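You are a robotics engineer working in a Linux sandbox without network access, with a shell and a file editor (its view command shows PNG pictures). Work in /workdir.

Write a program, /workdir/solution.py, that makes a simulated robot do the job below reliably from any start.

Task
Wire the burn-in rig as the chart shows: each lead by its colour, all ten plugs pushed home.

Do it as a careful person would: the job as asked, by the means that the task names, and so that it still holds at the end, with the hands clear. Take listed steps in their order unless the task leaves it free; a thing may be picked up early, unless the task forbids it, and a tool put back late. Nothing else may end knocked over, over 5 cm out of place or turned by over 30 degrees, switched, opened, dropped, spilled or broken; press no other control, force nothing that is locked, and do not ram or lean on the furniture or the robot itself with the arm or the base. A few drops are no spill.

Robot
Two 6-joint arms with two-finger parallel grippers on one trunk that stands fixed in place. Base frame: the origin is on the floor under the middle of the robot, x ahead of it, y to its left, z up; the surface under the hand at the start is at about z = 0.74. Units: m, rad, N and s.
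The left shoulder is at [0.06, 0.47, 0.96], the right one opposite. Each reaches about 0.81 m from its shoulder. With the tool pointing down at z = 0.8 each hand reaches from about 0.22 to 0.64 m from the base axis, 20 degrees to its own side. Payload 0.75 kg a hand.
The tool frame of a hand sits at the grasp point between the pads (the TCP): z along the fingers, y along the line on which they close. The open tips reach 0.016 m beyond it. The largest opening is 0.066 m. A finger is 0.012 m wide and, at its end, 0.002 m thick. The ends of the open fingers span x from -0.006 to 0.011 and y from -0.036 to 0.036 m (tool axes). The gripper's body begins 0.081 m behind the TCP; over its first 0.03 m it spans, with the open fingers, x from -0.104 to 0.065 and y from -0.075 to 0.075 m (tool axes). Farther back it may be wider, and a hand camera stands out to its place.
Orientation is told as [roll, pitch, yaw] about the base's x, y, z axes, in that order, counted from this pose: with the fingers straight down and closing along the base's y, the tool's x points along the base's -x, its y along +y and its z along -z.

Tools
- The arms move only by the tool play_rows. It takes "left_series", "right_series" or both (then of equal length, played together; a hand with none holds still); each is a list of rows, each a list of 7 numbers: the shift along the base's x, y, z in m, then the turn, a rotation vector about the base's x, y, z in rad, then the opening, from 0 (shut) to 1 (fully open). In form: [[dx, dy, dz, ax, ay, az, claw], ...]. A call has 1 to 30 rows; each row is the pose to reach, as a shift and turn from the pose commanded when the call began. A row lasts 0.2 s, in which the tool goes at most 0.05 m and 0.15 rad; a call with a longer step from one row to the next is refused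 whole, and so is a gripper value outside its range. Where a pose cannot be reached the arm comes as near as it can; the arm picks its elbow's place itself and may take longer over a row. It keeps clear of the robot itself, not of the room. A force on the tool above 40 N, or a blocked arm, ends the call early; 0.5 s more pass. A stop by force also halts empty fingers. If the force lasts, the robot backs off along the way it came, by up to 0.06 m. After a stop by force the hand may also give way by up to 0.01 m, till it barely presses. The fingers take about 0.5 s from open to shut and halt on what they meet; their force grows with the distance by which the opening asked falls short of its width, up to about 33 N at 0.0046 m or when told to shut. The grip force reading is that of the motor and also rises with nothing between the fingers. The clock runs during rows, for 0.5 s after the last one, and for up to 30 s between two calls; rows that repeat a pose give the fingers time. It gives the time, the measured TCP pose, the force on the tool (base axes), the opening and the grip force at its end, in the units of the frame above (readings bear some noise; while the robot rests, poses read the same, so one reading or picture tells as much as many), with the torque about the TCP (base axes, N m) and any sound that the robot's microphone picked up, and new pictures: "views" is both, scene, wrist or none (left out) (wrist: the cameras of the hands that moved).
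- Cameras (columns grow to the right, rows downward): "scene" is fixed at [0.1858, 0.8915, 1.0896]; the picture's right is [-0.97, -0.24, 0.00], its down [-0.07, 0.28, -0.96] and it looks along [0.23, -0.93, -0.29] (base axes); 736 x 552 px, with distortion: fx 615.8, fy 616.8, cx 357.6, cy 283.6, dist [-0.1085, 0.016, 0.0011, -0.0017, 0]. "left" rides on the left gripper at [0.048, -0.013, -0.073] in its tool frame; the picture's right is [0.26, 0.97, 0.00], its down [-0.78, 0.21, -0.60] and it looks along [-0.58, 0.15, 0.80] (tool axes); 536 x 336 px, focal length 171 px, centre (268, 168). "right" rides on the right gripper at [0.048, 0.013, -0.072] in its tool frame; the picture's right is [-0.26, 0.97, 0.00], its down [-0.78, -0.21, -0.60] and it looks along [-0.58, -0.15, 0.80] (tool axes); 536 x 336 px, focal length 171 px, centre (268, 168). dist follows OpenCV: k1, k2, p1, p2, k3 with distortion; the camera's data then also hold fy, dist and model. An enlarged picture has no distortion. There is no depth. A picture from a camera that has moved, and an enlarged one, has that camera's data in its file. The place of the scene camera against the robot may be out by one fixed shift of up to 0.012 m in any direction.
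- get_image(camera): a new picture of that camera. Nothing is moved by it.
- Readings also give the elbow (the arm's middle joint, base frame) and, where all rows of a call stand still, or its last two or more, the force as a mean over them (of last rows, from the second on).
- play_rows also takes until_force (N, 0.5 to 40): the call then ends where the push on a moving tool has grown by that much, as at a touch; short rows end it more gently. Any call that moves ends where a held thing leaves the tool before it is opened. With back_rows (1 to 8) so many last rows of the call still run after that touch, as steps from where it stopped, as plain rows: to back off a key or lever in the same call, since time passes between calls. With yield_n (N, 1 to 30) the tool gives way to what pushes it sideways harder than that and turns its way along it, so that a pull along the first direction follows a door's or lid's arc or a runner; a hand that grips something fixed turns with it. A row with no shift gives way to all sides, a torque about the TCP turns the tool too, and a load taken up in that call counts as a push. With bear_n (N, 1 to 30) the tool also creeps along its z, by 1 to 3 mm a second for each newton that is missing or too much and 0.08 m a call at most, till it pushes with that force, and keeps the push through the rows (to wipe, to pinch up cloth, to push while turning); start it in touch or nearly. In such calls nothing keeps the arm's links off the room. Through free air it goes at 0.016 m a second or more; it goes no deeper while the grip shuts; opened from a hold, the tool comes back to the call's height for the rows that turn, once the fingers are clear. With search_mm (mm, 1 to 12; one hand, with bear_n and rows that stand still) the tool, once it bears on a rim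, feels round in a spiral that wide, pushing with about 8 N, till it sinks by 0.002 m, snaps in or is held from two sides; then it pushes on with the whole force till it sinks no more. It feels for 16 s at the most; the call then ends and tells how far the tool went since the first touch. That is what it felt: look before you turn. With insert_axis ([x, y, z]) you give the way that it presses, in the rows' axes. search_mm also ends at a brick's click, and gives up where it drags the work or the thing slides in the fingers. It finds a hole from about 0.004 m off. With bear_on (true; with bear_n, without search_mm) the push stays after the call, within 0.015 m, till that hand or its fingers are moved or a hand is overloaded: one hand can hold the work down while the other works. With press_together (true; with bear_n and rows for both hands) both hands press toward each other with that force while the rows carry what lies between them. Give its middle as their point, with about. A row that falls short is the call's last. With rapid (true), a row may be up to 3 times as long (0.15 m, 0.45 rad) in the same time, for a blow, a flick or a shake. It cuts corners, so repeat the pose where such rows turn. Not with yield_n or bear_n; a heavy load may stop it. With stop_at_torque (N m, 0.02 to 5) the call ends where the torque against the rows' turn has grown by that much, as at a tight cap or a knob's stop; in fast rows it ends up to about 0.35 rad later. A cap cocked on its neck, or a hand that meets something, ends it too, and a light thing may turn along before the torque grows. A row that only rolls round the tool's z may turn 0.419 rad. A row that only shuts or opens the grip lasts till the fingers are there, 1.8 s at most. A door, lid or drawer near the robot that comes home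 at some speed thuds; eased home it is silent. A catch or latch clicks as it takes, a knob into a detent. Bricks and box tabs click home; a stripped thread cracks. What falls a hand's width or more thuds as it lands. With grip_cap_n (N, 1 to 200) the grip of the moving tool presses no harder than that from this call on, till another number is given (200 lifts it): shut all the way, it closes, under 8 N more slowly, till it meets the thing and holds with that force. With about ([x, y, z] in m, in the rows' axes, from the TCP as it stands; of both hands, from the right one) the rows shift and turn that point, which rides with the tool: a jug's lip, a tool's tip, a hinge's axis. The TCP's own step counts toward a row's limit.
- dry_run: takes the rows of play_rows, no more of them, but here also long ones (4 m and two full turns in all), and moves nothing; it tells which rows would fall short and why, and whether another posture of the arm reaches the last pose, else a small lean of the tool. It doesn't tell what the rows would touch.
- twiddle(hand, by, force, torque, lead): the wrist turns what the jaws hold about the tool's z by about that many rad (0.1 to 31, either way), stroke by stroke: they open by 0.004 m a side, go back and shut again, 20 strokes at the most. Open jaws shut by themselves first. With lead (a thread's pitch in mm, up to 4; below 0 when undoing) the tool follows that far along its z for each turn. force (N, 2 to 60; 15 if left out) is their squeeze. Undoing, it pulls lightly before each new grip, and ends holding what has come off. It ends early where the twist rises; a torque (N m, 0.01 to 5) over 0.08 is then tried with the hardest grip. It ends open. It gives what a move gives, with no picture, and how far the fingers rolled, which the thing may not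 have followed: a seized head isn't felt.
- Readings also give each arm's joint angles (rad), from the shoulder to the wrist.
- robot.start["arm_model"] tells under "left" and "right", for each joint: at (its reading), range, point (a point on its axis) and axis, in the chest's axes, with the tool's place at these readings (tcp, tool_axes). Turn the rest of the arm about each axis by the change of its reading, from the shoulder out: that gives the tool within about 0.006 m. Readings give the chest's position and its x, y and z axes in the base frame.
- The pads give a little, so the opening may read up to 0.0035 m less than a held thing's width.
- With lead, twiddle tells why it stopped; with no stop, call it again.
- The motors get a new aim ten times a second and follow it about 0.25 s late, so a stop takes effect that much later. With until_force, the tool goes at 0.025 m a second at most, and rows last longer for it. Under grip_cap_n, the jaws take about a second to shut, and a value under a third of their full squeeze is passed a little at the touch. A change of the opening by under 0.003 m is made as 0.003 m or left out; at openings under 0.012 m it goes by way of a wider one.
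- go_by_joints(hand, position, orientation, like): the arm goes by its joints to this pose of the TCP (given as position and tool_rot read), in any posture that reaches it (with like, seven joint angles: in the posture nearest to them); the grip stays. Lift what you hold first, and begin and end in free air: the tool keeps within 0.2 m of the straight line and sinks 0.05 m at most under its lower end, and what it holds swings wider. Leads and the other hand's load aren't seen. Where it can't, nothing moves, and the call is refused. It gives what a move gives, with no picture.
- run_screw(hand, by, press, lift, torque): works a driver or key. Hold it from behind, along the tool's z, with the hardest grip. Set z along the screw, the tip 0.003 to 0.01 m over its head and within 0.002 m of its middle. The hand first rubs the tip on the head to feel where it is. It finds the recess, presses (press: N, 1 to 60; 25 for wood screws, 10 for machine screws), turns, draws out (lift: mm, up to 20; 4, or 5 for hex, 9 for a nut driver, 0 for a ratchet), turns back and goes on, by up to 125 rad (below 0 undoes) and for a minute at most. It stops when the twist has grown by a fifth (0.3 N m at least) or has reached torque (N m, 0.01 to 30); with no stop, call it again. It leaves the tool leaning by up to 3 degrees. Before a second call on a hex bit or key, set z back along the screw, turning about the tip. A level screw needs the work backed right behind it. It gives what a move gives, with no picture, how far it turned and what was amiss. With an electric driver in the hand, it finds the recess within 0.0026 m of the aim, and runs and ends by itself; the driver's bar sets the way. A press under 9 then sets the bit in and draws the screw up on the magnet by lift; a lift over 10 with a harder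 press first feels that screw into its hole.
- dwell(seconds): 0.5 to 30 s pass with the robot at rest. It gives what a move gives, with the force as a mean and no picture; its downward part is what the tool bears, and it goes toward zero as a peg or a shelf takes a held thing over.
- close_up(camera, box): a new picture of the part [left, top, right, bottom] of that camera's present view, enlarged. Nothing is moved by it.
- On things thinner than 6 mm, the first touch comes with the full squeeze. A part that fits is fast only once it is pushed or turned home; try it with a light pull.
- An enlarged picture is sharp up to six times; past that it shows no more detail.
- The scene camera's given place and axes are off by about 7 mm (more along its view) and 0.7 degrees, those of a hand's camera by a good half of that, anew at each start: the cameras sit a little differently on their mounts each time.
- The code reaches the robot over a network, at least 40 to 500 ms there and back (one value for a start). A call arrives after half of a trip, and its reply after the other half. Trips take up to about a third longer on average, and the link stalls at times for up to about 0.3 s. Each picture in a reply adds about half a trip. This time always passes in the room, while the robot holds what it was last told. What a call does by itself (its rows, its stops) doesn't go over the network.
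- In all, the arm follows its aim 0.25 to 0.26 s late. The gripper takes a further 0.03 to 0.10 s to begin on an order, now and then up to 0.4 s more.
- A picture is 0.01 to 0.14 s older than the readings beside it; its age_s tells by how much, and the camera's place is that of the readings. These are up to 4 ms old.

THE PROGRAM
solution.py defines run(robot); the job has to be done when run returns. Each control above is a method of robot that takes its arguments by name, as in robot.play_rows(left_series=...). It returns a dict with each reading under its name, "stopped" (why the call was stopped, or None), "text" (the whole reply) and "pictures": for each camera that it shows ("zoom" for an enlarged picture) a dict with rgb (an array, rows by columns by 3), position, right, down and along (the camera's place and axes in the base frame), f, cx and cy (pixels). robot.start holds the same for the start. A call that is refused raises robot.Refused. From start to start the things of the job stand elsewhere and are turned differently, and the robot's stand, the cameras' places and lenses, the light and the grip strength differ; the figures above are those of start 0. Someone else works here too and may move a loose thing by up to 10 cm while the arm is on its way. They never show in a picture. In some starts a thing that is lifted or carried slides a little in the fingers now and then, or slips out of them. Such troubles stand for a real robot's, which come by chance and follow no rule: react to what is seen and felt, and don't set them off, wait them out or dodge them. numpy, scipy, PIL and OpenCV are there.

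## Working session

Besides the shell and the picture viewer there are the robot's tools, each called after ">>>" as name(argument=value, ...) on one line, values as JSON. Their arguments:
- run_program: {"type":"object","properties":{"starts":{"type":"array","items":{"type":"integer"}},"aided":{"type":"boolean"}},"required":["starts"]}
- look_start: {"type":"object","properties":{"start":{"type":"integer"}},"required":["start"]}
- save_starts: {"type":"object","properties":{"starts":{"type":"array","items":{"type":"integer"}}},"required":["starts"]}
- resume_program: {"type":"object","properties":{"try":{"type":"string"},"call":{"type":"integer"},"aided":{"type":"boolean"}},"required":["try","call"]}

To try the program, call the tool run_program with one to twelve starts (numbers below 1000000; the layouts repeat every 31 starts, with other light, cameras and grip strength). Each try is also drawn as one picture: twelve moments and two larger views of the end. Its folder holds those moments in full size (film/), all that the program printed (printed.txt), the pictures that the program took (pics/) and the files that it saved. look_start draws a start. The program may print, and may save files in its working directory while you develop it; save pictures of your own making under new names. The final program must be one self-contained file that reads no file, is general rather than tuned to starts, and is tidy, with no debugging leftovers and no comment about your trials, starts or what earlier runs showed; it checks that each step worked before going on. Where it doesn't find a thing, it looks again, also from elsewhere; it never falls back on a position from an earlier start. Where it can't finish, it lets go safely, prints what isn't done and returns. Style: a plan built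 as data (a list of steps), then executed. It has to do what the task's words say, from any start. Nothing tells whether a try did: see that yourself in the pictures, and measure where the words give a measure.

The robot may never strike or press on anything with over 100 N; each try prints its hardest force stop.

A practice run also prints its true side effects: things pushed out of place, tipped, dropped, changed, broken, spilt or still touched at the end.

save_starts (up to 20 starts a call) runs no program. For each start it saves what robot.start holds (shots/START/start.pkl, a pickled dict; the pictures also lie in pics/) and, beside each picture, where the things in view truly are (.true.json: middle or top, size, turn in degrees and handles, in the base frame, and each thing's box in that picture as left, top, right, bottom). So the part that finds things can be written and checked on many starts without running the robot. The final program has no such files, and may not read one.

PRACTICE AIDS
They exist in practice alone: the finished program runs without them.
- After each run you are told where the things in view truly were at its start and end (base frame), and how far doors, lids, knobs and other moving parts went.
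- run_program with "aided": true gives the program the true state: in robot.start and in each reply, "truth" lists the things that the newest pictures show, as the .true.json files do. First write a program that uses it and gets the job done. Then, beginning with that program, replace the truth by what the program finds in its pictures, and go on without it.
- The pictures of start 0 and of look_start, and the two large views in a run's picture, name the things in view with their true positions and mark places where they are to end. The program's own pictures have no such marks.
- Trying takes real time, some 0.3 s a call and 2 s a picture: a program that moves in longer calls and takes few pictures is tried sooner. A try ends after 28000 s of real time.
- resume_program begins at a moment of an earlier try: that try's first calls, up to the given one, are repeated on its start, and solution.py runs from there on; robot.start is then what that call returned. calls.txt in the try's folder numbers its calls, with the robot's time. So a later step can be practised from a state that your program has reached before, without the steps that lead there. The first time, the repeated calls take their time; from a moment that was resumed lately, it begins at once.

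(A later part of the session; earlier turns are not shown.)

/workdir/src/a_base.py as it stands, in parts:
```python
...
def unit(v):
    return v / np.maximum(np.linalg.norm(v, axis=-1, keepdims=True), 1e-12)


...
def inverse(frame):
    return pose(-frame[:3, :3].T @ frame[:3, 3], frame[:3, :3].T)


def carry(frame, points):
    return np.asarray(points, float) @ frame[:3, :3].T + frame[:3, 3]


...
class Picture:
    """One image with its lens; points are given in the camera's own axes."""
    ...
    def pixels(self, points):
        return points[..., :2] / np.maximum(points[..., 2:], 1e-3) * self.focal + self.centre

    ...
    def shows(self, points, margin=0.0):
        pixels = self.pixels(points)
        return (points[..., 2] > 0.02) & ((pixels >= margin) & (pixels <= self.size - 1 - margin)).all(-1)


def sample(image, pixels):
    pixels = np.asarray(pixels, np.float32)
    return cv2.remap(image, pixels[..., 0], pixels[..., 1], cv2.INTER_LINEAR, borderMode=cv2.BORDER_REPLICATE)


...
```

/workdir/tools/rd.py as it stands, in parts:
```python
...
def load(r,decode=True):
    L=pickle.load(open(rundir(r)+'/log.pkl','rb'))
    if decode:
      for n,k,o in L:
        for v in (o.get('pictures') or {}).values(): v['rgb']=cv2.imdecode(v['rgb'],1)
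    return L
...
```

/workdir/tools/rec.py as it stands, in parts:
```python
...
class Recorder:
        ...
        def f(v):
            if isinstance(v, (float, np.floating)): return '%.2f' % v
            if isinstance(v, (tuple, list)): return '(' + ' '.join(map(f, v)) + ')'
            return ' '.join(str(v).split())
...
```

>>> save_starts(starts=[2000,2001,2002,2003,2004,2005,2006,2007,2008,2009,2010,2011,2012,2013,2014,2015,2016,2017,2018,2019])

```text
shots/2000: start.pkl, pics/000_scene.true.json, pics/000_right.true.json, pics/000_left.true.json
shots/2001: start.pkl, pics/000_scene.true.json, pics/000_right.true.json, pics/000_left.true.json
shots/2002: start.pkl, pics/000_scene.true.json, pics/000_right.true.json, pics/000_left.true.json
shots/2003: start.pkl, pics/000_scene.true.json, pics/000_right.true.json, pics/000_left.true.json
shots/2004: start.pkl, pics/000_scene.true.json, pics/000_right.true.json, pics/000_left.true.json
shots/2005: start.pkl, pics/000_scene.true.json, pics/000_right.true.json, pics/000_left.true.json
shots/2006: start.pkl, pics/000_scene.true.json, pics/000_right.true.json, pics/000_left.true.json
shots/2007: start.pkl, pics/000_scene.true.json, pics/000_right.true.json, pics/000_left.true.json
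shots/2008: start.pkl, pics/000_scene.true.json, pics/000_right.true.json, pics/000_left.true.json
shots/2009: start.pkl, pics/000_scene.true.json, pics/000_right.true.json, pics/000_left.true.json
shots/2010: start.pkl, pics/000_scene.true.json, pics/000_right.true.json, pics/000_left.true.json
shots/2011: start.pkl, pics/000_scene.true.json, pics/000_right.true.json, pics/000_left.true.json
shots/2012: start.pkl, pics/000_scene.true.json, pics/000_right.true.json, pics/000_left.true.json
shots/2013: start.pkl, pics/000_scene.true.json, pics/000_right.true.json, pics/000_left.true.json
shots/2014: start.pkl, pics/000_scene.true.json, pics/000_right.true.json, pics/000_left.true.json
shots/2015: start.pkl, pics/000_scene.true.json, pics/000_right.true.json, pics/000_left.true.json
shots/2016: start.pkl, pics/000_scene.true.json, pics/000_right.true.json, pics/000_left.true.json
shots/2017: start.pkl, pics/000_scene.true.json, pics/000_right.true.json, pics/000_left.true.json
shots/2018: start.pkl, pics/000_scene.true.json, pics/000_right.true.json, pics/000_left.true.json
shots/2019: start.pkl, pics/000_scene.true.json, pics/000_right.true.json, pics/000_left.true.json
```

```bash
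cd /workdir && ls shots | tr '\n' ' ' && ls shots/2000 shots/2000/pics && grep -n "\.table\|table_colour" src/*.py
```

```text
0 1 10 11 12 13 14 15 16 17 18 19 2 20 2000 2001 2002 2003 2004 2005 2006 2007 2008 2009 2010 2011 2012 2013 2014 2015 2016 2017 2018 2019 21 22 23 24 25 26 27 28 29 3 30 4 5 6 7 8 9 shots/2000:
pics
start.pkl

shots/2000/pics:
000_left.json
000_left.png
000_left.true.json
000_right.json
000_right.png
000_right.true.json
000_scene.json
000_scene.png
000_scene.true.json
src/c_arm.py:42:        self.table = np.full(3, 150.0)
src/e_plug.py:67:def table_colour(picture, camera):
src/e_plug.py:96:        table = table_colour(picture, self.camera)
src/e_plug.py:97:        self.table = arm.table = arm.table if table is None else table
src/e_plug.py:98:        self.maps = colour_maps(picture.rgb / self.table)
src/e_plug.py:119:        image = cv2.GaussianBlur(picture.rgb @ np.float32(np.array(TINTS[colour]) * 150 / self.table), (0, 0), 0.8)
src/f_find.py:134:    maps = colour_maps(image / view.table)
```

```bash
cd /workdir/tools && cat > cast.py <<'EOF'
import glob,json,cv2,numpy as np,sys,re
np.set_printoptions(precision=2,suppress=True,linewidth=200)
def table(p):
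    j=json.load(open(p.replace('.png','.json'))); im=cv2.imread(p)[...,::-1].astype(np.float32)
    P=np.mgrid[0.27:0.37:20j,-0.4:0.4:80j,0.74:1].reshape(3,-1).T-j['position']
    l=P@np.array([j['right'],j['down'],j['along']]).T; px=l[:,:2]/l[:,2:]*j['f']+[j['cx'],j['cy']]
    ok=(l[:,2]>0)&(px>=0).all(1)&(px<[535,335]).all(1); c=im[px[ok,1].astype(int),px[ok,0].astype(int)]
    c=c[c.mean(1)>0.6*np.percentile(c.mean(1),80)]
    g=im.mean(2); noise=np.median(abs(g-cv2.medianBlur(g,3))[g>60]); sharp=np.percentile(abs(cv2.Laplacian(cv2.GaussianBlur(g,(0,0),0.5),cv2.CV_32F)),99.5)
    return np.median(c,0),noise,sharp
R={}
for d in glob.glob('/workdir/shots/*')+glob.glob('/workdir/runs/0[345]*_start*'):
    s=int(re.findall(r'\d+',d.split('/')[-1])[-1])
    if s in R and 'runs' not in d: continue
    try: R[s]=[table(f'{d}/pics/000_{c}.png') for c in ('left','right')],'runs' in d
    except Exception as e: pass
rows=[(s,c,ran,t[0].mean(),t[0][0]/t[0][2],t[0][1]/t[0][[0,2]].mean(),t[1],t[2]) for s,(ts,ran) in R.items() for c,t in zip('LR',ts)]
print(len(R),'starts')
for k,name in ((3,'bright'),(4,'r/b'),(5,'green'),(6,'noise'),(7,'sharp')):
    rows.sort(key=lambda r:r[k]); f=lambda r:'%d%s%s:%.2f'%(r[0],r[1],'' if r[2] else '*',r[k])
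    print(name,' '.join(map(f,rows[:7])),'...',f(rows[len(rows)//2]),'...',' '.join(map(f,rows[-7:])))
EOF
python cast.py
```

```text
132 starts
bright 8R*:99.17 62R:127.00 87R:127.00 1021R:127.67 112R:128.00 2011R*:131.00 149R:131.00 ... 13L*:162.33 ... 23R*:208.00 41R:209.00 7L*:213.00 41L:214.33 2008L*:215.33 104L:218.00 53L:234.67
r/b 1027L:0.94 1027R:0.98 96L:1.03 105R:1.03 105L:1.06 82R:1.06 96R:1.06 ... 1024R:1.21 ... 88L:1.36 239L:1.36 103R:1.37 1012R:1.37 1009L:1.39 1R*:1.40 149R:1.42
green 2013R*:0.98 138R:0.99 76R:0.99 100R:1.00 35R:1.00 77R:1.00 86L:1.00 ... 2004L*:1.03 ... 1027R:1.06 71R:1.06 62R:1.06 15R*:1.06 133L:1.06 1027L:1.07 8R*:1.07
noise 1R*:0.00 128L:0.00 138R:0.33 1018R:0.33 2015R*:0.33 82R:0.33 82L:0.33 ... 18L*:0.67 ... 19R*:1.33 132R:1.33 2011R*:1.33 2017R*:1.33 89L:1.33 105L:1.33 239R:1.33
sharp 85R:37.93 1R*:39.88 149L:41.30 115L:42.35 128L:46.79 30L:49.73 80L:50.60 ... 2003R*:114.32 ... 2008L*:228.98 78L:232.24 141L:236.85 86R:237.94 41R:239.94 2006R*:243.00 1000L:252.47
```

```bash
cd /workdir/tools && cat > tabcmp.py <<'EOF'
from rd import *
from e_plug import *
def samples(p,camera):
    points=np.mgrid[-0.26:-0.01:40j,-0.6:0.7:200j,0:1].reshape(3,-1).T
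    local=carry(inverse(camera),points); px=p.pixels(local[p.shows(local)])
    return sample(p.rgb,px[None])[0] if len(px)>=20 else np.zeros((0,3))
for run in sys.argv[1:]:
    L=load(run,False); first={}; rows=[]; none=[0,0]
    for i,(n,kw,o) in enumerate(L):
        if n!='close_up' or 'state' not in o or i<16 or 25<i<39 or 48<i<54: continue
        v=dict(o['pictures']['zoom']); v['rgb']=cv2.imdecode(v['rgb'],1); p=Picture(v); c=samples(p,o['state']['camera'])
        r,g,b=c.T; bg=c[(r>1.02*b)&(g>b)&(r<1.6*b)&(g>50)]; old=np.median(bg,0) if len(bg)>=10 else None
        if kw['camera'] not in first: first[kw['camera']]=np.median(c,0)
        u=first[kw['camera']]
        k=c[(np.linalg.norm(unit(c)-unit(u),axis=1)<0.06)&(c.sum(1)>0.4*u.sum())]; new=np.median(k,0) if len(k)>=10 else None
        none[0]+=old is None; none[1]+=new is None
        if new is not None:
            old=new if old is None else old
            rows.append((i,len(k)/len(c),new.mean()/old.mean(),new[0]/new[2]/(old[0]/old[2]),new.mean()/u.mean(),new[0]/new[2]/(u[0]/u[2])))
    R=np.array(rows); q=lambda k:np.percentile(R[:,k],[0,5,50,95,100])
    print(run,first['left'],first['right'],len(R),none,'share',q(1)[:3],'\n   bright/old',q(2),'rb/old',q(3),'bright/first',q(4),'rb/first',q(5))
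EOF
python tabcmp.py 053:1027 049:96 049:105 050:149 049:103 049:87 049:104 051:138 051:239
```

```text
053:1027 [126.57 140.09 135.44] [108.65 116.14 110.64] 40 [20, 0] share [0.79 0.81 0.87] 
   bright/old [1.   1.   1.08 1.51 1.67] rb/old [0.69 0.74 0.96 1.   1.  ] bright/first [0.84 0.89 1.   1.16 1.19] rb/first [0.99 0.99 1.   1.   1.01]
049:96 [128.53 133.47 123.66] [109.04 108.84  99.22] 69 [0, 0] share [0.71 0.75 0.88] 
   bright/old [0.97 0.99 1.   1.04 1.09] rb/old [0.98 0.99 1.   1.   1.01] bright/first [0.69 0.75 0.98 1.18 1.19] rb/first [0.97 0.98 0.99 1.01 1.02]
049:105 [166.87 169.75 156.7 ] [132.37 135.36 127.19] 83 [0, 0] share [0.63 0.73 0.89] 
   bright/old [0.96 0.98 1.   1.01 1.03] rb/old [0.97 0.99 1.   1.   1.01] bright/first [0.67 0.76 0.98 1.17 1.2 ] rb/first [0.98 0.98 1.   1.02 1.02]
050:149 [134.49 122.78 103.92] [140.43 120.    96.47] 78 [0, 0] share [0.59 0.69 0.87] 
   bright/old [0.97 0.98 1.   1.   1.  ] rb/old [0.99 1.   1.   1.01 1.02] bright/first [0.64 0.7  1.   1.3  1.43] rb/first [0.97 0.98 1.   1.01 1.02]
049:103 [179.   169.   146.04] [148.   128.62 105.58] 70 [0, 0] share [0.66 0.73 0.88] 
   bright/old [0.98 1.   1.   1.02 1.02] rb/old [0.99 0.99 1.   1.01 1.02] bright/first [0.59 0.67 0.89 1.02 1.04] rb/first [0.98 0.98 1.   1.02 1.04]
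049:87 [137.9  133.54 117.38] [129.5  116.34  99.  ] 68 [0, 0] share [0.62 0.71 0.87] 
   bright/old [0.99 0.99 1.   1.   1.01] rb/old [0.99 1.   1.   1.01 1.01] bright/first [0.64 0.68 0.91 1.15 1.26] rb/first [0.97 0.98 1.   1.01 1.01]
049:104 [188.55 174.48 147.03] [170.26 153.39 126.92] 70 [0, 0] share [0.66 0.72 0.87] 
   bright/old [0.99 0.99 1.   1.01 1.04] rb/old [0.99 1.   1.   1.   1.02] bright/first [0.65 0.7  0.91 1.1  1.14] rb/first [0.98 0.99 1.01 1.04 1.06]
051:138 [162.74 151.97 135.98] [158.13 139.38 121.12] 74 [0, 0] share [0.69 0.73 0.86] 
   bright/old [1.   1.   1.   1.01 1.04] rb/old [0.99 1.   1.   1.   1.01] bright/first [0.63 0.66 0.87 1.02 1.05] rb/first [0.99 0.99 1.01 1.03 1.04]
051:239 [142.29 129.41 103.38] [139.59 129.81 106.59] 106 [0, 0] share [0.53 0.62 0.86] 
   bright/old [0.97 0.99 1.   1.   1.01] rb/old [0.99 1.   1.   1.   1.03] bright/first [0.62 0.71 1.   1.11 1.21] rb/first [0.97 0.98 1.   1.02 1.03]
```

```bash
cd /workdir && ls && cat dev.sh && cat tools/rec.py && wc -l src/*.py && sed -n 1,140p src/e_plug.py
```

```text
cache
dev.sh
pics
runs
shots
solution.py
src
start0
tools
v
cd /workdir && python tools/build.py solution.py src/[a-y]*.py tools/rec.py src/z_run.py tools/wrap.py && python -c "import solution"
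import pickle
np.set_printoptions(precision=1, suppress=True, linewidth=250)
CAP = 330
class Cap(Exception): pass
class Recorder:
    def __init__(s, robot):
        global trace
        Recorder.last = s
        s.robot, s.log, s.Refused, s.lines, s.job, s.time, s.pics = robot, [], robot.Refused, [], None, 0, 0
        s.start = robot.start; s.keep('start', {}, robot.start); trace = s.note
    def keep(s, name, kw, o):
        o = dict(o); s.time = o.get('time', s.time)
        if o.get('pictures'):
            o['pictures'] = {k: dict(v, rgb=cv2.imencode('.png', np.asarray(v['rgb']), [cv2.IMWRITE_PNG_COMPRESSION, 1])[1]) for k, v in o['pictures'].items()}
            if s.job and 'camera' in kw and kw['camera'] != 'scene':
                a = s.job.arms[kw['camera'] == 'right']; o['state'] = dict(camera=a.camera, seat=a.seat, tool=a.tool, gap=a.gap, table=a.table, base=a.base)
        s.log.append((name, kw, o))
        if o.get('pictures'): s.pics = len(s.log) - 1
        if o.get('stopped') and 'search_mm' not in kw and not ('until_force' in kw and 'as was asked;' in o['stopped']): s.note('STOP', o['stopped'])
        if o.get('heard') and 'search_mm' not in kw: s.note('HEARD', o['heard'])
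        if 'out of reach' in o.get('text', ''): s.note('REACH', [l for l in o['text'].split('\n') if 'out of reach' in l])
    def note(s, *a):
        def f(v):
            if isinstance(v, (float, np.floating)): return '%.2f' % v
            if isinstance(v, (tuple, list)): return '(' + ' '.join(map(f, v)) + ')'
            return ' '.join(str(v).split())
        s.lines.append('%4.0f #%d ' % (s.time, s.pics) + ' '.join(map(f, a)))
    def __getattr__(s, name):
        def call(**kw):
            if s.time > CAP: raise Cap()
            o = getattr(s.robot, name)(**kw); s.keep(name, kw, o); return o
        return call
    def save(s):
        pickle.dump(s.log, open('log.pkl', 'wb')); open('trace.txt', 'w').write('\n'.join(s.lines) + '\n')
   188 src/a_base.py
   206 src/b_rig.py
   269 src/c_arm.py
    61 src/d_hand.py
   149 src/e_plug.py
   152 src/f_find.py
    81 src/fb_chart.py
   309 src/g_plan.py
   504 src/h_job.py
    61 src/z_run.py
  1980 total
from d_hand import *
# ---------------------------------------------------------------- plugs

# How much of each colour there is in a pixel, once the table has been made grey.
TINTS = {'red': (1, -1, 0), 'yellow': (0, 1, -1), 'green': (-1, 1, 0), 'blue': (-1, 0, 1), 'white': (-1, 0, 1)}
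PLUG_HEIGHT = 6 * MM
MIDDLE = -14 * MM * X


def lathed(*rings):
    angles = np.linspace(0, 2 * math.pi, 16, endpoint=False)
    return np.concatenate([np.c_[np.full(16, x), r * np.cos(angles), r * np.sin(angles)] for x, r in rings]) * MM


def rounded(back, front, half_width, half_height, radius):
    ball = unit(np.mgrid[0:3, 0:3, 0:3].reshape(3, -1).T[1:].astype(float)) * radius
    corner = ball + np.array([(front - back) / 2, half_width, half_height]) - radius
    signs = np.mgrid[-1:2:2, -1:2:2, -1:2:2].reshape(3, -1).T
    return ((corner * signs[:, None]).reshape(-1, 3) + (front + back) / 2 * X) * MM


class Shape:
    """A plug's convex parts.  Its frame lies where the nose leaves the body, with x along the nose."""

    def __init__(self, body, sleeve, nose):
        self.body, self.sleeve, self.nose = body, sleeve, nose
        self.half_width, self.half_height, self.nose_length = body[:, 1].max(), body[:, 2].max(), nose[:, 0].max()


FLAT = Shape(rounded(-27.6, 0, 9.8, 5.8, 1.9), lathed((-27.6, 4.3), (-38.5, 2.85)), rounded(-1, 8.5, 7, 2.25, 0.3))
ROUND = Shape(lathed((0, 5.9), (-27, 5.9)), lathed((-27, 5.0), (-38.5, 2.5)), lathed((-1, 2.5), (9, 2.5), (10, 1.0)))


def shape_of(colour):
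    return ROUND if colour == 'white' else FLAT


def inside(polygon, pixels, margin):
    polygon = np.asarray(polygon, np.float32)
    return np.array([cv2.pointPolygonTest(polygon, (float(u), float(v)), True) > -margin for u, v in pixels], bool)


def plug_lines(picture, camera, shape):
    """Points on the outline of the plug's coloured parts, their pixels, and normals that point inward."""
    parts, hulls = [shape.body, shape.sleeve], []
    for part in parts:
        pixels = picture.pixels(carry(inverse(camera), part))
        order = cv2.convexHull(pixels.astype(np.float32), returnPoints=False).ravel()
        hulls.append((part[order], pixels[order]))
    points, normals = [], []
    for (corners, pixels), (_, other) in zip(hulls, hulls[::-1]):
        sides, spans = np.roll(corners, -1, 0) - corners, np.roll(pixels, -1, 0) - pixels
        lengths = np.linalg.norm(sides, axis=1)
        ends = np.cumsum(lengths)
        marks = np.arange(0.5 * MM, ends[-1], 0.8 * MM)
        side = np.searchsorted(ends, marks)
        found = corners[side] + sides[side] * (1 - (ends[side] - marks) / lengths[side])[:, None]
        inward = unit(spans[side])[:, ::-1] * [-1, 1]
        cord = (found[:, 0] < shape.sleeve[:, 0].min() + 0.3 * MM)
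        kept = ~cord & ~inside(other, picture.pixels(carry(inverse(camera), found)), 1.5)
        points.append(found[kept])
        normals.append(inward[kept])
    points = np.concatenate(points)
    return points, picture.pixels(carry(inverse(camera), points)), np.concatenate(normals)


def table_colour(picture, camera):
    """The bare table's colour in a picture, or None if it shows too little of it."""
    points = np.mgrid[-0.26:-0.01:40j, -0.6:0.7:200j, 0:1].reshape(3, -1).T
    local = carry(inverse(camera), points)
    pixels = picture.pixels(local[picture.shows(local)])
    if len(pixels) < 20:
        return None
    colours = sample(picture.rgb, pixels[None])[0]
    red, green, blue = colours.T
    beige = colours[(red > 1.02 * blue) & (green > blue) & (red < 1.6 * blue) & (green > 50)]
    return np.median(beige, 0) if len(beige) >= 10 else None


def colour_maps(image):
    """For each lead's colour, how surely a pixel has it; the image is scaled so that the table reads 1."""
    red, green, blue = cv2.split(image / (image.sum(2, keepdims=True) + np.float32(0.25)))
    maps = {'red': (red - np.maximum(green, blue) - 0.06) / 0.1,
            'yellow': np.minimum(np.minimum(red, green) - blue - 0.06, 0.22 - red + green) / 0.1,
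            'green': np.minimum((green - red - 0.06) / 0.08, (green - blue) / 0.04),
            'blue': (blue - np.maximum(red, green) - 0.09) / 0.08,
            'white': np.minimum((image[..., 2] - image[..., 0] - 0.04) / 0.12, (image[..., 0] - 0.6) / 0.25)}
    return {colour: np.clip(value, 0, 1) for colour, value in maps.items()}


class View:
    """A hand's picture, with where it was taken from and what the fingers and the leads cover in it."""

    def __init__(self, arm, picture):
        self.picture, self.camera, self.seat, self.gap = picture, arm.camera, arm.seat, arm.gap
        table = table_colour(picture, self.camera)
        self.table = arm.table = arm.table if table is None else table
        self.maps = colour_maps(picture.rgb / self.table)

    def behind_fingers(self, local):
        """Which of the points, given in the camera's axes, the fingers hide."""
        picture, seat = self.picture, self.seat
        hidden, in_tool = np.zeros(len(local), bool), carry(seat, local)
        for side in (1, -1):
            outline = picture.pixels(carry(inverse(seat), (FINGER_OUTLINE * MM + self.gap / 2 * Y) * [1, side, 1]))
            beyond_pad = [side * points[..., 1] - self.gap / 2 - 0.106 * (16 * MM - points[..., 2])
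                          for points in (in_tool, seat[:3, 3])]
            covered = inside(outline, picture.pixels(local), 0.004 * picture.focal)
            hidden |= covered & ((beyond_pad[0] > 0.3 * MM) | (beyond_pad[1] > 0))
        return hidden

    def fit_plug(self, colour, guess, doubt, least=75):
        """The plug's frame near the guessed one, and the share of its visible outline that agrees.

        The doubt is taken in the plug's axes, about the middle of its body.  The outline counts as so many points
        at the least.
        """
        picture, shape, camera = self.picture, shape_of(colour), inverse(guess) @ self.camera
        image = cv2.GaussianBlur(picture.rgb @ np.float32(np.array(TINTS[colour]) * 150 / self.table), (0, 0), 0.8)
        others = np.max([strength for other, strength in self.maps.items() if other != colour], 0) - self.maps[colour]
        scale = picture.focal / np.linalg.norm(camera[:3, 3] - MIDDLE)
        full = max(12.0, 0.4 * np.percentile(image, 99.7))

        def outline(camera):
            points, pixels, normals = plug_lines(picture, camera, shape)
            local = carry(inverse(camera), points)
            kept = picture.shows(local, 3) & ~self.behind_fingers(local)
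            return points[kept], pixels[kept], normals[kept]

        def agreement(pixels, blur):
            smooth = cv2.GaussianBlur(image, (0, 0), blur)
            rise = sample(smooth, pixels + 2 * blur * inward) - sample(smooth, pixels - 2 * blur * inward)
            return np.clip(rise / full, -1, 1).mean(1)

        def measure(camera, reach):
            points, pixels, normals = outline(camera)
            if len(points):
                offsets, found = nearest_edges(image, pixels, normals, max(1.5, reach * scale), 0.12 * full)
                yield picture, points[found], normals[found], offsets[found], np.full(found.sum(), 0.5)
```

```bash
cd /workdir && cat src/h_job.py src/z_run.py
```

```text
from g_plan import *
# ---------------------------------------------------------------- the job

CLEAR_HEIGHT = 0.14
CARRY_HEIGHT = 0.085
SNAG_FORCE = 24
# A plug that jams in its socket comes free when it is rocked, so all but the first pushes rock it a little.
ROCKS = 0.05 * np.array([Y, -Y, X, -X, Z, -Z])
PUSHES = [*zip((4, 8, 12, 15), np.zeros((4, 3))), *zip(np.linspace(16, 33, 18), itertools.cycle(ROCKS))]
PLUG_BOX = corners([-0.05, -0.022, -0.012], [0.02, 0.022, 0.012])


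def viewpoint(arm, target, distance, heading, lean):
    """The tool's pose for which the target lies amid the part of the picture that the fingers leave clear."""
    axes = tool_axes(heading, lean)
    return pose(target - axes @ (arm.seat[:3, 3] + distance * unit(np.array([-0.16, 0, 1]))), axes)


def raised(frame, height):
    return shifted(frame, max(0, height - frame[2, 3]) * Z)


class Job:
    def __init__(self, robot):
        self.arms = [Arm(robot, side) for side in ('left', 'right')]
        self.calibration = Calibration(self.arms)
        self.busy = None
        self.chart, self.seated, self.plugs = {}, {}, []
        self.cords = {colour: np.zeros(MAP_SIZE, np.float32) for colour in TINTS}
        self.fresh = np.zeros(MAP_SIZE, bool)

    # ------------------------------------------------------------ moving about

    def park(self, arm):
        arm.travel(arm.base @ pose([0.33, 0.45 * arm.sign, 1.0], tool_axes(0, 0.4)),
                   rise=CLEAR_HEIGHT - arm.tool[2, 3] if arm is self.busy else 0)
        self.busy = None if arm is self.busy else self.busy
        return True

    def withdraw(self, arm):
        if arm.opening == 0:
            self.set_free(arm, min(FULL_GAP, arm.gap + 8 * MM))
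        return self.park(arm)

    def go(self, arm, target, height=CLEAR_HEIGHT, pace=0.04):
        """Rise, go across and come down to the target, once the other arm is out of the way; a load stops at a snag."""
        if self.busy not in (None, arm):
            self.park(self.busy)
        self.busy, start = arm, arm.tool
        while height < 0.2:
            top = raised(start, height)
            step = step_between(top, raised(target, height))
            if all(clearance(arm, nudged(top, part * step), max(arm.gap, arm.opening), self.seated) > 5 * MM
                   for part in np.linspace(0, 1, 12)):
                break
            height += 0.015
        guard = {'until_force': SNAG_FORCE} if arm.opening == 0 else {}
        return arm.travel(raised(target, height), target, rise=height - start[2, 3], pace=pace, **guard)

    def lower(self, arm, target):
        """Come down between the fingers to the target or to a touch; how far above the target the tool then is."""
        up = upward(target)
        arm.settle(shifted(target, 17 * MM * up), 0.8 * MM, 6)
        for _ in range(6):
            miss = step_between(arm.tool, target)
            above = -miss[:3] @ up
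            if above < 1 * MM:
                break
            depth, force = (above - 4 * MM, 12) if above > 9 * MM else (above + 1.5 * MM, 4)
            free = arm.shift(0.6 * (miss + slide(above * up)) - slide(depth * up), 5 * MM, rest=0, until_force=force)
            if arm.force[2] > 8 or not free and (arm.tool - target)[:3, 3] @ up > above - 1 * MM:
                break
        return (arm.tool - target)[:3, 3] @ up

    # ------------------------------------------------------------ knowing where the hands are

    def sight(self, arm, pictures):
        """Correct the calibration by the rig's print in these pictures."""
        pivot = arm.tool[:3, 3]
        unhidden = past_fingers(arm.seat, arm.gap, carry(inverse(arm.camera), RIG_EDGES[0]))
        doubt = self.calibration.doubt(arm, pivot)
        camera, information, share = sight_rig(pictures, arm.camera, pivot, doubt, unhidden)
        trace('sight', share, step_between(arm.camera, camera, pivot) / MM)  # DEV
        if share > 0.55:
            self.calibration.add_sighting(arm, camera, information, pivot)
        return share > 0.55

    def find_camera(self, arm):
        """Measure how the camera sits on the hand, from the fingers in its picture."""
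        for y in (0.25, 0.35, 0.15):
            self.go(arm, arm.base @ pose([0.33, y * arm.sign, 0.86], tool_axes(1.3 * arm.sign, -0.1)), 0)
            views = []
            for gap in (20 * MM, FULL_GAP):
                arm.grip(gap)
                views.append((arm.look(), arm.gap))
            seat, information, agreeing = find_seat(views, arm.stated_seat)
            trace('seat', agreeing, step_between(arm.stated_seat, seat) / MM)  # DEV
            if agreeing > 100:
                self.calibration.add_seat(arm, seat, loosened(information, 2))
                return True
        return False

    def find_rig(self, arm):
        """Find the rig by the source's label, then sight its print from several sides."""
        pivot, doubt = np.array([0.03, 0, RIG_TOP]), np.diag(np.array([0.004, 0.004, 0.008, 0.035, 0.035, 0.025]) ** 2)
        for y, distance, lean in ((0.02, 0.3, 0.5), (0.1, 0.34, 0.4), (-0.06, 0.36, 0.55)):
            self.go(arm, arm.base @ viewpoint(arm, np.array([0.52, y * arm.sign, 0.8]), distance, 0, lean), 0)
            wide, in_base = arm.look(), inverse(arm.base) @ arm.camera
            rig, _ = search_rig(wide, in_base)
            pictures = [wide, arm.zoom(carry(arm.base @ rig, corners([0, -0.11, 0.03], [0.11, 0.11, RIG_TOP])))]
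            camera, share = inverse(rig) @ in_base, 0.0
            for _ in range(3):
                unhidden = past_fingers(arm.seat, arm.gap, carry(inverse(camera), RIG_EDGES[0]))
                camera, information, share = sight_rig(pictures, camera, pivot, doubt, unhidden)
            trace('lock', share)  # DEV
            if share > 0.75:
                break
        else:
            return False
        if not self.calibration.sightings:
            self.calibration.place_rig(rig)
        self.calibration.add_sighting(arm, camera, loosened(information, 25), pivot)
        sighted = 0
        for y, distance, heading, lean in ((0.03, 0.17, -0.3, 0.6), (0.25, 0.16, 0.1, 0.5), (0.2, 0.2, 0.9, 0.3)):
            self.go(arm, viewpoint(arm, np.array([0, y * arm.sign, 0.045]), distance, heading * arm.sign, lean), 0)
            sighted += self.sight(arm, [arm.look()])
        return sighted >= 2

    # ------------------------------------------------------------ looking for plugs

    def free_plugs(self, view, floor):
        """The plugs in a view that lie on this floor, leaving out those that are home."""
        eye = view.camera[:3, 3]
        return [plug for plug in find_plugs(view, list(TINTS), floor) if not any(
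            np.linalg.norm(np.cross(socket_place(socket) + MIDDLE - eye, unit(plug.middle - eye))) < 0.012
            for socket, colour in self.seated.items() if colour == plug.colour)]

    def look_down(self, y, x=0.355, on_boxes=False):
        """Look at a strip of the table from above, and note the plugs and cords in it."""
        target = np.array([x, np.clip(carry(inverse(self.arms[0].base), y * Y)[1], -0.55, 0.55), TABLE])
        arm = self.busy if self.busy and abs(target[1]) < 0.06 else self.arms[int(target[1] < 0)]
        arm.opening = FULL_GAP
        self.go(arm, arm.base @ viewpoint(arm, target, 0.42, 1.57 * arm.sign, -0.16))
        picture = arm.zoom(carry(arm.base, target + np.outer([-0.2, 0.2], X) + 0.08 * on_boxes * X))
        self.sight(arm, [picture])
        view = View(arm, picture)
        maps, seen = table_maps(view)
        for colour, strength in maps.items():
            self.cords[colour][seen] = strength[seen] > 0.6
        self.fresh |= seen
        plugs = self.free_plugs(view, 0.0) + (self.free_plugs(view, RIG_TOP) if on_boxes else [])
        for plug in plugs:
            self.plugs = [known for known in self.plugs if known.colour != plug.colour
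                          or np.linalg.norm(known.middle - plug.middle) > 0.03] + [plug]
        return plugs

    def sweep(self, ys, enough, **options):
        for y in ys:
            if enough():
                break
            self.look_down(y, **options)

    def survey(self, arm):
        """Look over the arm's half of the table."""
        middle = carry(arm.base, [0.355, 0, TABLE])[1]
        self.sweep(middle + arm.sign * np.array([0.05, 0.18, 0.31, 0.44]), lambda: False)
        return True

    def find(self, colour, count):
        """Search the whole table, and then the boxes' tops, until so many free plugs of the colour are known."""
        def enough():
            return sum(plug.colour == colour for plug in self.plugs) >= count

        side = self.busy.sign if self.busy else 1
        self.sweep(side * np.arange(0.55, -0.56, -0.11), enough, x=0.39, on_boxes=True)
        self.sweep(side * np.arange(-0.5, 0.51, 0.125), enough, x=0.3)
        return enough()

    def complete_survey(self):
        return all([self.find(colour, 2) for colour in self.chart])

    def open_work(self):
        """The (colour, socket, plug) of the plugs that are not yet home, in the order of work."""
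        if self.seated:
            for colour, sockets in self.chart.items():
                self.plugs = [plug for plug in self.plugs if plug.colour != colour]
                self.find(colour, sum(socket not in self.seated for socket in sockets))
        return wiring_order({colour: [socket for socket in sockets if socket not in self.seated]
                             for colour, sockets in self.chart.items()}, self.plugs)

    def locate(self, colour, place):
        """The free plug of this colour that lies nearest the place where it was last seen, or None."""
        self.plugs = [plug for plug in self.plugs if plug.colour != colour]
        if place is not None:
            for shift in (0, 0.1, -0.1):
                self.look_down(place[1] + shift, on_boxes=place[2] > 0.05)
                near = [plug for plug in self.plugs
                        if plug.colour == colour and np.linalg.norm(plug.middle - place) < 0.15]
                if near:
                    return min(near, key=lambda plug: np.linalg.norm(plug.middle - place))
        self.find(colour, 2 - list(self.seated.values()).count(colour))
        return min((plug for plug in self.plugs if plug.colour == colour), default=None,
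                   key=lambda plug: 0 if place is None else np.linalg.norm(plug.middle - place))

    def clutter(self, colour):
        return np.max([cord for other, cord in self.cords.items() if other != colour], 0)

    def measure_held(self, arm, colour, held):
        """How the plug sits in the fingers, as its frame in the tool's, or None if it isn't made out.

        It may have slid or tipped between the pads, though a small slip is likelier; they keep it from turning aside.
        """
        guess = arm.tool @ held
        view = View(arm, arm.zoom(carry(guess, PLUG_BOX)))
        doubt = np.diag(np.square([2 * MM, 0.7 * MM, 2 * MM, 0.05 if shape_of(colour) is FLAT else 0.001, 0.1, 0.025]))
        best, score = None, 0.0
        for pitch, along, up in sorted(itertools.product((0, 0.25, -0.25, 0.5, -0.5), (0, 6, -6), (0, 5, -5)),
                                       key=lambda slip: np.abs(slip) @ [24, 1, 1.2]):
            slipped = guess @ nudged(np.eye(4), np.r_[along * MM, 0, up * MM, 0, pitch, 0], MIDDLE)
            frame, share = view.fit_plug(colour, slipped, doubt, 25)
            slip, aside = step_between(np.eye(4), inverse(guess) @ frame, MIDDLE), abs(frame[:3, 0] @ arm.tool[:3, 1])
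            share -= 10 * np.linalg.norm(slip[:3]) + 0.4 * abs(slip[4]) + 4 * max(0, aside - 0.02)
            if share > score:
                best, score = frame, share
            if score > 0.72:
                break
        trace('held', score, best is not None and step_between(np.eye(4), inverse(guess) @ best) / MM)  # DEV
        return inverse(arm.tool) @ best if score > 0.52 else None

    def at_socket(self, colour, socket):
        """Look at a socket from above; the plug that sticks in it, or None."""
        home, across = seated_frame(socket), carry(inverse(self.arms[0].base), socket_place(socket))[1]
        arm = self.busy if self.busy and abs(across) < 0.05 else self.arms[int(across < 0)]
        arm.opening = FULL_GAP
        doubt = np.diag(np.square([2 * MM, MM, MM, 0.03, 0.06, 0.06]))
        for lean in (0.1, 0.4):
            self.go(arm, viewpoint(arm, carry(home, MIDDLE), 0.2, 0, lean), 0.12)
            view = View(arm, arm.zoom(carry(home, PLUG_BOX)))
            frame, share = max((view.fit_plug(colour, shifted(home, -out * X), doubt) for out in (0, 5 * MM)),
                               key=lambda fit: fit[1])
            trace('at socket', socket, share, step_between(home, frame) / MM)  # DEV
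            if share > 0.65 and (abs(frame[:3, 3] - home[:3, 3]) < [10 * MM, 3 * MM, 5 * MM]).all():
                return Plug(colour, frame, share)
        return None

    def check(self, colour, socket):
        """Whether the plug that snapped into this socket is still home."""
        plug = self.at_socket(colour, socket) if socket in self.seated else None
        if plug is None or plug.frame[0, 3] < SEATED[0] - 2.5 * MM:
            self.seated.pop(socket, None)
        return socket in self.seated

    # ------------------------------------------------------------ the chart

    def look_at_chart(self, arm, region):
        """Find the chart in this region, then read what an enlarged picture shows of it."""
        picture = arm.zoom(region)
        layouts = [(len(chart_labels(picture, *layout)), layout[1]) for layout in chart_layouts(picture)]
        if not layouts:
            return {}
        outline = cv2.perspectiveTransform(CHART_OUTLINE[None], max(layouts, key=lambda layout: layout[0])[1])[0]
        picture = arm.zoom(carry(arm.camera, picture.rays(outline)))
        return max((chart_labels(picture, *layout) for layout in chart_layouts(picture)), key=len, default={})

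    def read_chart(self, arm):
        """Read the chart from one place after another until two readings agree on each label, or on all but one."""
        votes = {place: collections.Counter() for place in itertools.product(TINTS, (0, 1))}
        arm.opening = FULL_GAP
        for (distance, lean), y in itertools.product(((0.5, 0.85), (0.44, 0.72), (0.5, 1.0)),
                                                     (-0.03, 0.07, -0.13, 0.17, -0.23)):
            middle = np.array([0.32, y, 0.115])
            self.go(arm, viewpoint(arm, middle, distance, -0.3 * arm.sign, lean), 0)
            region = middle + corners([-0.14, -0.3, -0.15], [0.1, 0.3, 0.12])
            for place, socket in self.look_at_chart(arm, region).items():
                votes[place][socket] += 1
            named = {place: socket for place, count in votes.items()
                     for socket, times in count.most_common(1) if times > 1}
            unnamed = [socket for socket in SOCKETS if socket not in named.values()]
< truncated lines 279-285 >
...-------------------------- handling plugs

    def holds(self, arm, grip):
        """Whether the gap between the fingers suits the grip; the pads can close on a cord till there is none."""
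        if grip.direct:
            return -2.5 * MM < arm.gap - grip.width < 1 * MM
        return 0.7 * grip.width - 3 * MM < arm.gap < grip.width + 2.5 * MM

    def let_go(self, arm, opening):
        """Open the fingers so far, and draw back until they have room to open fully."""
        arm.grip(opening)
        ways = np.outer(np.linspace(0.03, 0.12, 7), unit(upward(arm.tool) - arm.tool[:3, 2]))
        roomy = (way for way in ways if clearance(arm, shifted(arm.tool, way), FULL_GAP, self.seated) > 5 * MM)
        arm.shift(slide(next(roomy, ways[-1])))
        self.fresh[:] = False

    def set_free(self, arm, opening):
        """Let go of what is held, close to the table unless it is at a socket."""
        if arm.gap > 1 * MM and arm.tool[0, 3] < -0.035 and arm.tool[2, 3] > 0.025:
            arm.shift(slide((0.018 - arm.tool[2, 3]) * Z), 0.01, until_force=12)
        self.let_go(arm, opening)

    def look_closely(self, plug, grip):
        """Hover over the lying plug, turned for the grip, and see it anew; None if it is no longer there."""
        arm, axes = grip.arm, grip.tool[:3, :3]
        hover = pose(plug.middle + 0.085 * Z - 0.05 * axes[:, 2] * [1, 1, 0], axes)
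        while clearance(arm, hover, FULL_GAP, self.seated) < 8 * MM and hover[2, 3] < 0.2:
            hover = shifted(hover, 0.01 * Z)
        arm.opening = FULL_GAP
        if not self.go(arm, hover):
            return None
        seen = fit_lying_plug(View(arm, arm.zoom(carry(plug.frame, PLUG_BOX * [1.5, 2, 1]))), plug, (4, 2))
        trace('close', seen.share, (seen.middle - plug.middle) / MM, seen.middle[2] / MM, seen.heading - plug.heading, seen.pitch, seen.roll)  # DEV
        return seen if seen.share > 0.72 else None

    def pick(self, grip):
        """Take the plug with this grip; whether it is held.

        A rolled hand bears on the table a little, so that its lower finger stays down as it closes.
        """
        arm, up = grip.arm, upward(grip.tool)
        arm.grip(grip.opening)
        if not self.go(arm, shifted(grip.tool, 0.022 * up), grip.tool[2, 3] + 0.06, 0.02):
            self.let_go(arm, grip.opening)
            return False
        above = self.lower(arm, grip.tool)
        trace('lowered', step_between(grip.tool, arm.tool) / MM)  # DEV
        if above < max(3 * MM, grip.depth + 2 * MM):
            sink = min((grip.opening - grip.width) / 2 * abs(grip.tool[2, 1]) / up[2], grip.reach - grip.depth + above)
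            if sink > 1.5 * MM:
                arm.shift(slide(-sink * up))
                arm.grip(grip.width + 6 * MM)
            grip.frame = grip.frame @ inverse(grip.tool) @ arm.tool
            arm.grip(0)
            trace('gripped', arm.gap / MM, sink / MM, step_between(grip.tool, arm.tool) / MM)  # DEV
            if self.holds(arm, grip):
                return True
        self.let_go(arm, grip.opening)
        return False

    def lay_down(self, grip, frame, height=CARRY_HEIGHT):
        """Lay the held plug at this frame, or else back where it was; about where it then lies, also if it slips."""
        arm = grip.arm
        for target in ([] if frame is None else [grip.laying(frame)]) + [grip.tool]:
            if self.holds(arm, grip) and self.go(arm, shifted(target, 0.022 * upward(target)), height, 0.02):
                self.lower(arm, shifted(target, 2 * MM * Z))
                break
            height = 0
        trace('laid', arm.gap / MM, step_between(target, arm.tool) / MM)  # DEV
        place = carry(arm.tool @ inverse(grip.frame), MIDDLE) * [1, 1, 0]
        self.set_free(arm, grip.opening)
        return place

    def tug(self, errand, end):
        """Draw a lead by its cord so that the plug near this end comes out into the open; where to look for it then."""
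        colour, anchor = errand.colour, self.other_end(errand.colour, end)
        if end is not None:
            self.sweep(np.linspace(end[1], anchor[1], 4)[:3], lambda: False)
        stretches = cord_stretches(colour, self.cords[colour])
        if end is None and stretches:
            end = max((stretch.middle for stretch in stretches), key=lambda place: np.linalg.norm(place - anchor))
        grip = errand.best_grip(cord_grips(self.arms, stretches, end, anchor), self.clutter(colour))
        frame, reached = tugging_place(grip, end, anchor, self.seated) if grip else (None, end)
        trace('TUG', len(stretches), end, grip and (grip.tool[:3, 3] / MM, grip.info), frame is not None and frame[:3, 3] / MM, reached)  # DEV
        if frame is not None and self.pick(grip):
            self.lay_down(grip, frame, 0.045)
            errand.failed_grips.clear()
            return reached
        errand.failed_grips += [grip.kind] if grip else []
        return end

    def probe(self, arm, colour, held, home, tag):  # DEV
        pivot, wide = arm.tool[:3, 3], arm.look()  # DEV
        unhidden = past_fingers(arm.seat, arm.gap, carry(inverse(arm.camera), RIG_EDGES[0]))  # DEV
        camera, _, share = sight_rig([wide], arm.camera, pivot, np.diag(np.square([0.002] * 3 + [0.02] * 3)), unhidden)  # DEV
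        now = self.measure_held(arm, colour, held)  # DEV
        if now is not None: trace('PROBE', tag, share, 'flex', step_between(arm.camera, camera, pivot) / MM, 'plug', step_between(home, camera @ inverse(arm.seat) @ now) / MM)  # DEV

    def insert(self, grip, colour, socket):
        """Carry the held plug to the socket and push it home; whether it snapped in."""
        arm, home, nose = grip.arm, seated_frame(socket), shape_of(colour).nose_length
        held = inverse(grip.frame)
        ahead = unit(held[:3, 0] * [1, 0, 1])
        held = pose(held[:3, 3] * [1, 0, 1], np.c_[ahead, Y, np.cross(ahead, Y)])

        def before(distance, height=0.0):
            return shifted(home @ inverse(held), [-distance, 0, height])

        def snagged(distance):
            return np.linalg.norm((arm.tool - before(distance))[:3, 3]) > 9 * MM

        if not self.go(arm, before(0.045, 0.012), CARRY_HEIGHT, 0.025):
            return False
        for _ in range(3):
            for distance in (0.03, 0.018):
                self.sight(arm, [arm.look()])
                held = self.measure_held(arm, colour, held) if self.holds(arm, grip) else None
                if held is None:
                    return False
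                grip.frame = inverse(held)
                if not can_insert(arm, grip.frame, grip.width + 4 * MM, socket, self.seated, -1 * MM, 0.08):
                    trace('cannot', clearance(arm, home @ grip.frame, grip.width + 4 * MM, self.seated) / MM, arm.joints_for(home @ grip.frame))  # DEV
                    return False
                arm.settle(before(distance), 1.5 * MM)
                if snagged(distance):
                    trace('SNAGGED', distance, step_between(before(distance), arm.tool) / MM)  # DEV
                    return False
            for distance in nose + np.array([6, 4, 2.5, 1.5, 0.5, -0.5, -1.5, -2.5, -3.5]) * MM:
                arm.shift(0.9 * step_between(arm.tool, before(distance)))
                trace('near', distance / MM, step_between(home, arm.tool @ held) / MM, arm.force)  # DEV
                if snagged(distance):
                    trace('SNAGGED', distance, step_between(before(distance), arm.tool) / MM)  # DEV
                    arm.shift(slide(-0.02 * X), 0.01)
                    return False
            entered = arm.tool[:3, 3]
            if arm.push(PUSHES, lambda: self.holds(arm, grip)
                        and (abs(arm.tool[:3, 3] - entered) < [14 * MM, 4 * MM, 4 * MM]).all()):
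                trace('snap', step_between(home, arm.tool @ held) / MM)  # DEV
                return True
            trace('no snap', step_between(home, arm.tool @ held) / MM)  # DEV
            self.probe(arm, colour, held, home, 'out')  # DEV
            arm.shift(slide(-0.03 * X), 0.01)
        return False

    def other_end(self, colour, place):
        """Where the lead's other plug is, for one at this place; the middle of the table if that isn't known."""
        ends = [socket_place(name) for name, seated in self.seated.items() if seated == colour]
        ends += [plug.middle for plug in self.plugs
                 if plug.colour == colour and (place is None or np.linalg.norm(plug.middle - place) > 0.03)]
        return ends[0] if ends else np.array([-0.12, 0, 0])

    def place_for(self, errand, plug, grip, looks):
        """Where to lay a plug that can't go straight into its socket, with so many fresh looks at the place."""
        anchor, bend = self.other_end(plug.colour, plug.middle), cord_bend(plug, self.cords[plug.colour])
        trace('bend', bend)  # DEV
        tether = max(0.3, np.linalg.norm(plug.middle - anchor),
                     np.linalg.norm(socket_place(errand.socket) - anchor) + 0.06)
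        for left in range(looks, -1, -1):
            frame = errand.best_place(plug, grip, self.clutter(plug.colour), bend, anchor, tether)
            if frame is None or not left or sample(np.uint8(self.fresh), cells(carry(frame, PLUG_BOX))[None]).all():
                return frame
            self.look_down(frame[1, 3])

    def choose_grip(self, errand, plug):
        """A grip on a lying plug, made out from close by with the hand turned for it, and the plug; or None."""
        posture = None
        for _ in range(4):
            choices = [*direct_grips(self.arms, plug), *moving_grips(self.arms, plug, bool(errand.tried_places))]
            grip = errand.best_grip(choices, self.clutter(plug.colour), posture)
            if grip is None or grip.posture == posture:
                return grip, plug
            if not grip.direct:
                self.place_for(errand, plug, grip, 2 * (posture is None))
            posture, seen = grip.posture, self.look_closely(plug, grip)
            if seen is None:
                trace('NOT PICKED', False)  # DEV
                errand.failed_grips.append(grip.kind)
                break
            plug = seen
        return None, plug

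    def plug_in(self, colour, socket, place):
        """Bring the plug of this colour that was last seen at the place into the socket; whether it is home."""
        errand = Errand(self.arms, colour, socket, self.seated)
        errand.tried_places += getattr(self, 'hack', [])  # DEV
        for _ in range(16):
            trace('TRY', colour, socket)  # DEV
            near = place is not None and np.linalg.norm((place - socket_place(socket) - MIDDLE)[:2]) < 0.02
            sticking = self.at_socket(colour, socket) if near else None
            plug, grip = sticking or self.locate(colour, place), None
            if sticking:
                grip = errand.best_grip(direct_grips(self.arms, plug), np.zeros(MAP_SIZE))
            elif plug and len(errand.failed_grips) % 4 < 3:
                grip, plug = self.choose_grip(errand, plug)
            place = plug.middle if plug else None
            if grip is None:
                trace('NO GRIP', plug and (plug.middle / MM, math.degrees(plug.heading), plug.pitch, plug.roll))  # DEV
                place = place if sticking else self.tug(errand, place)
                continue
            trace('GRIP', plug.middle / MM, math.degrees(plug.heading), plug.pitch, plug.roll, grip.info)  # DEV
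            spot = None if grip.direct else self.place_for(errand, plug, grip, 0)
            if not (grip.direct or spot is not None) or not self.pick(grip):
                trace('NOT PICKED', True)  # DEV
                errand.failed_grips.append(grip.kind)
                continue
            if sticking:
                grip.arm.shift(slide(-0.03 * X), 0.01)
            if grip.direct and self.insert(grip, colour, socket):
                self.let_go(grip.arm, grip.width + 8 * MM)
                self.seated[socket] = colour
                trace('SEATED', socket)  # DEV
                return True
            if grip.direct:
                trace('INSERT FAILED', grip.arm.gap / MM)  # DEV
                errand.failed_arms.append(grip.arm)
                spot = self.place_for(errand, plug, grip, 0) if self.holds(grip.arm, grip) else None
            place = self.lay_down(grip, spot)
            errand.tried_places.append(place)
            errand.failed_grips.clear()
        return False
from h_job import *
# ---------------------------------------------------------------- the plan

Step = collections.namedtuple('Step', 'text action arguments vital')
ROUNDS = 3


def preparing_steps(job):
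    steps = [Step(f'move the {arm.side} arm aside', job.park, (arm,), True) for arm in job.arms]
    for arm in job.arms:
        steps += [Step(f'find the {arm.side} camera on its hand', job.find_camera, (arm,), True),
                  Step(f'find the rig with the {arm.side} hand', job.find_rig, (arm,), True),
                  Step(f'look over the {arm.side} half of the table', job.survey, (arm,), True)]
    return steps + [Step('read the chart', job.read_chart, (job.arms[1],), True),
                    Step('find all plugs', job.complete_survey, (), False)]


def wiring_steps(job):
    """Put in the plugs that are not home, then look at every socket."""
    steps = [Step(f'plug the {colour} lead into {socket}', job.plug_in, (colour, socket, plug and plug.middle), False)
             for colour, socket, plug in job.open_work()]
    colours = {socket: colour for colour, sockets in job.chart.items() for socket in sockets}
    steps += [Step(f'see the {colours[socket]} plug home in {socket}', job.check, (colours[socket], socket), False)
              for socket in SOCKETS]
    return steps


def leaving_steps(job):
    return [Step(f'clear the {arm.side} hand', job.withdraw, (arm,), False) for arm in job.arms]


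def execute(robot, steps):
    """Carry out the steps, up to the first vital one that fails; the texts of those that failed."""
    failures = []
    for step in steps:
        try:
            done = step.action(*step.arguments)
        except robot.Refused as refusal:
            print(f'Refused while trying to {step.text}: {refusal}')
            return failures + [step.text]
        if not done:
            trace('FAILED', step.text)  # DEV
            failures.append(step.text)
            if step.vital:
                break
    return failures


def run(robot):
    robot = Recorder(robot)  # DEV
    job = Job(robot)
    robot.job = job  # DEV
    failures = execute(robot, preparing_steps(job))
    for _ in range(ROUNDS if job.chart else 0):
        failures = execute(robot, wiring_steps(job))
        if not failures:
            break
    failures += execute(robot, leaving_steps(job))
    for text in failures:
        print('Not done:', text)
    print(f'{len(job.seated)} of {len(SOCKETS)} plugs are home.')
```

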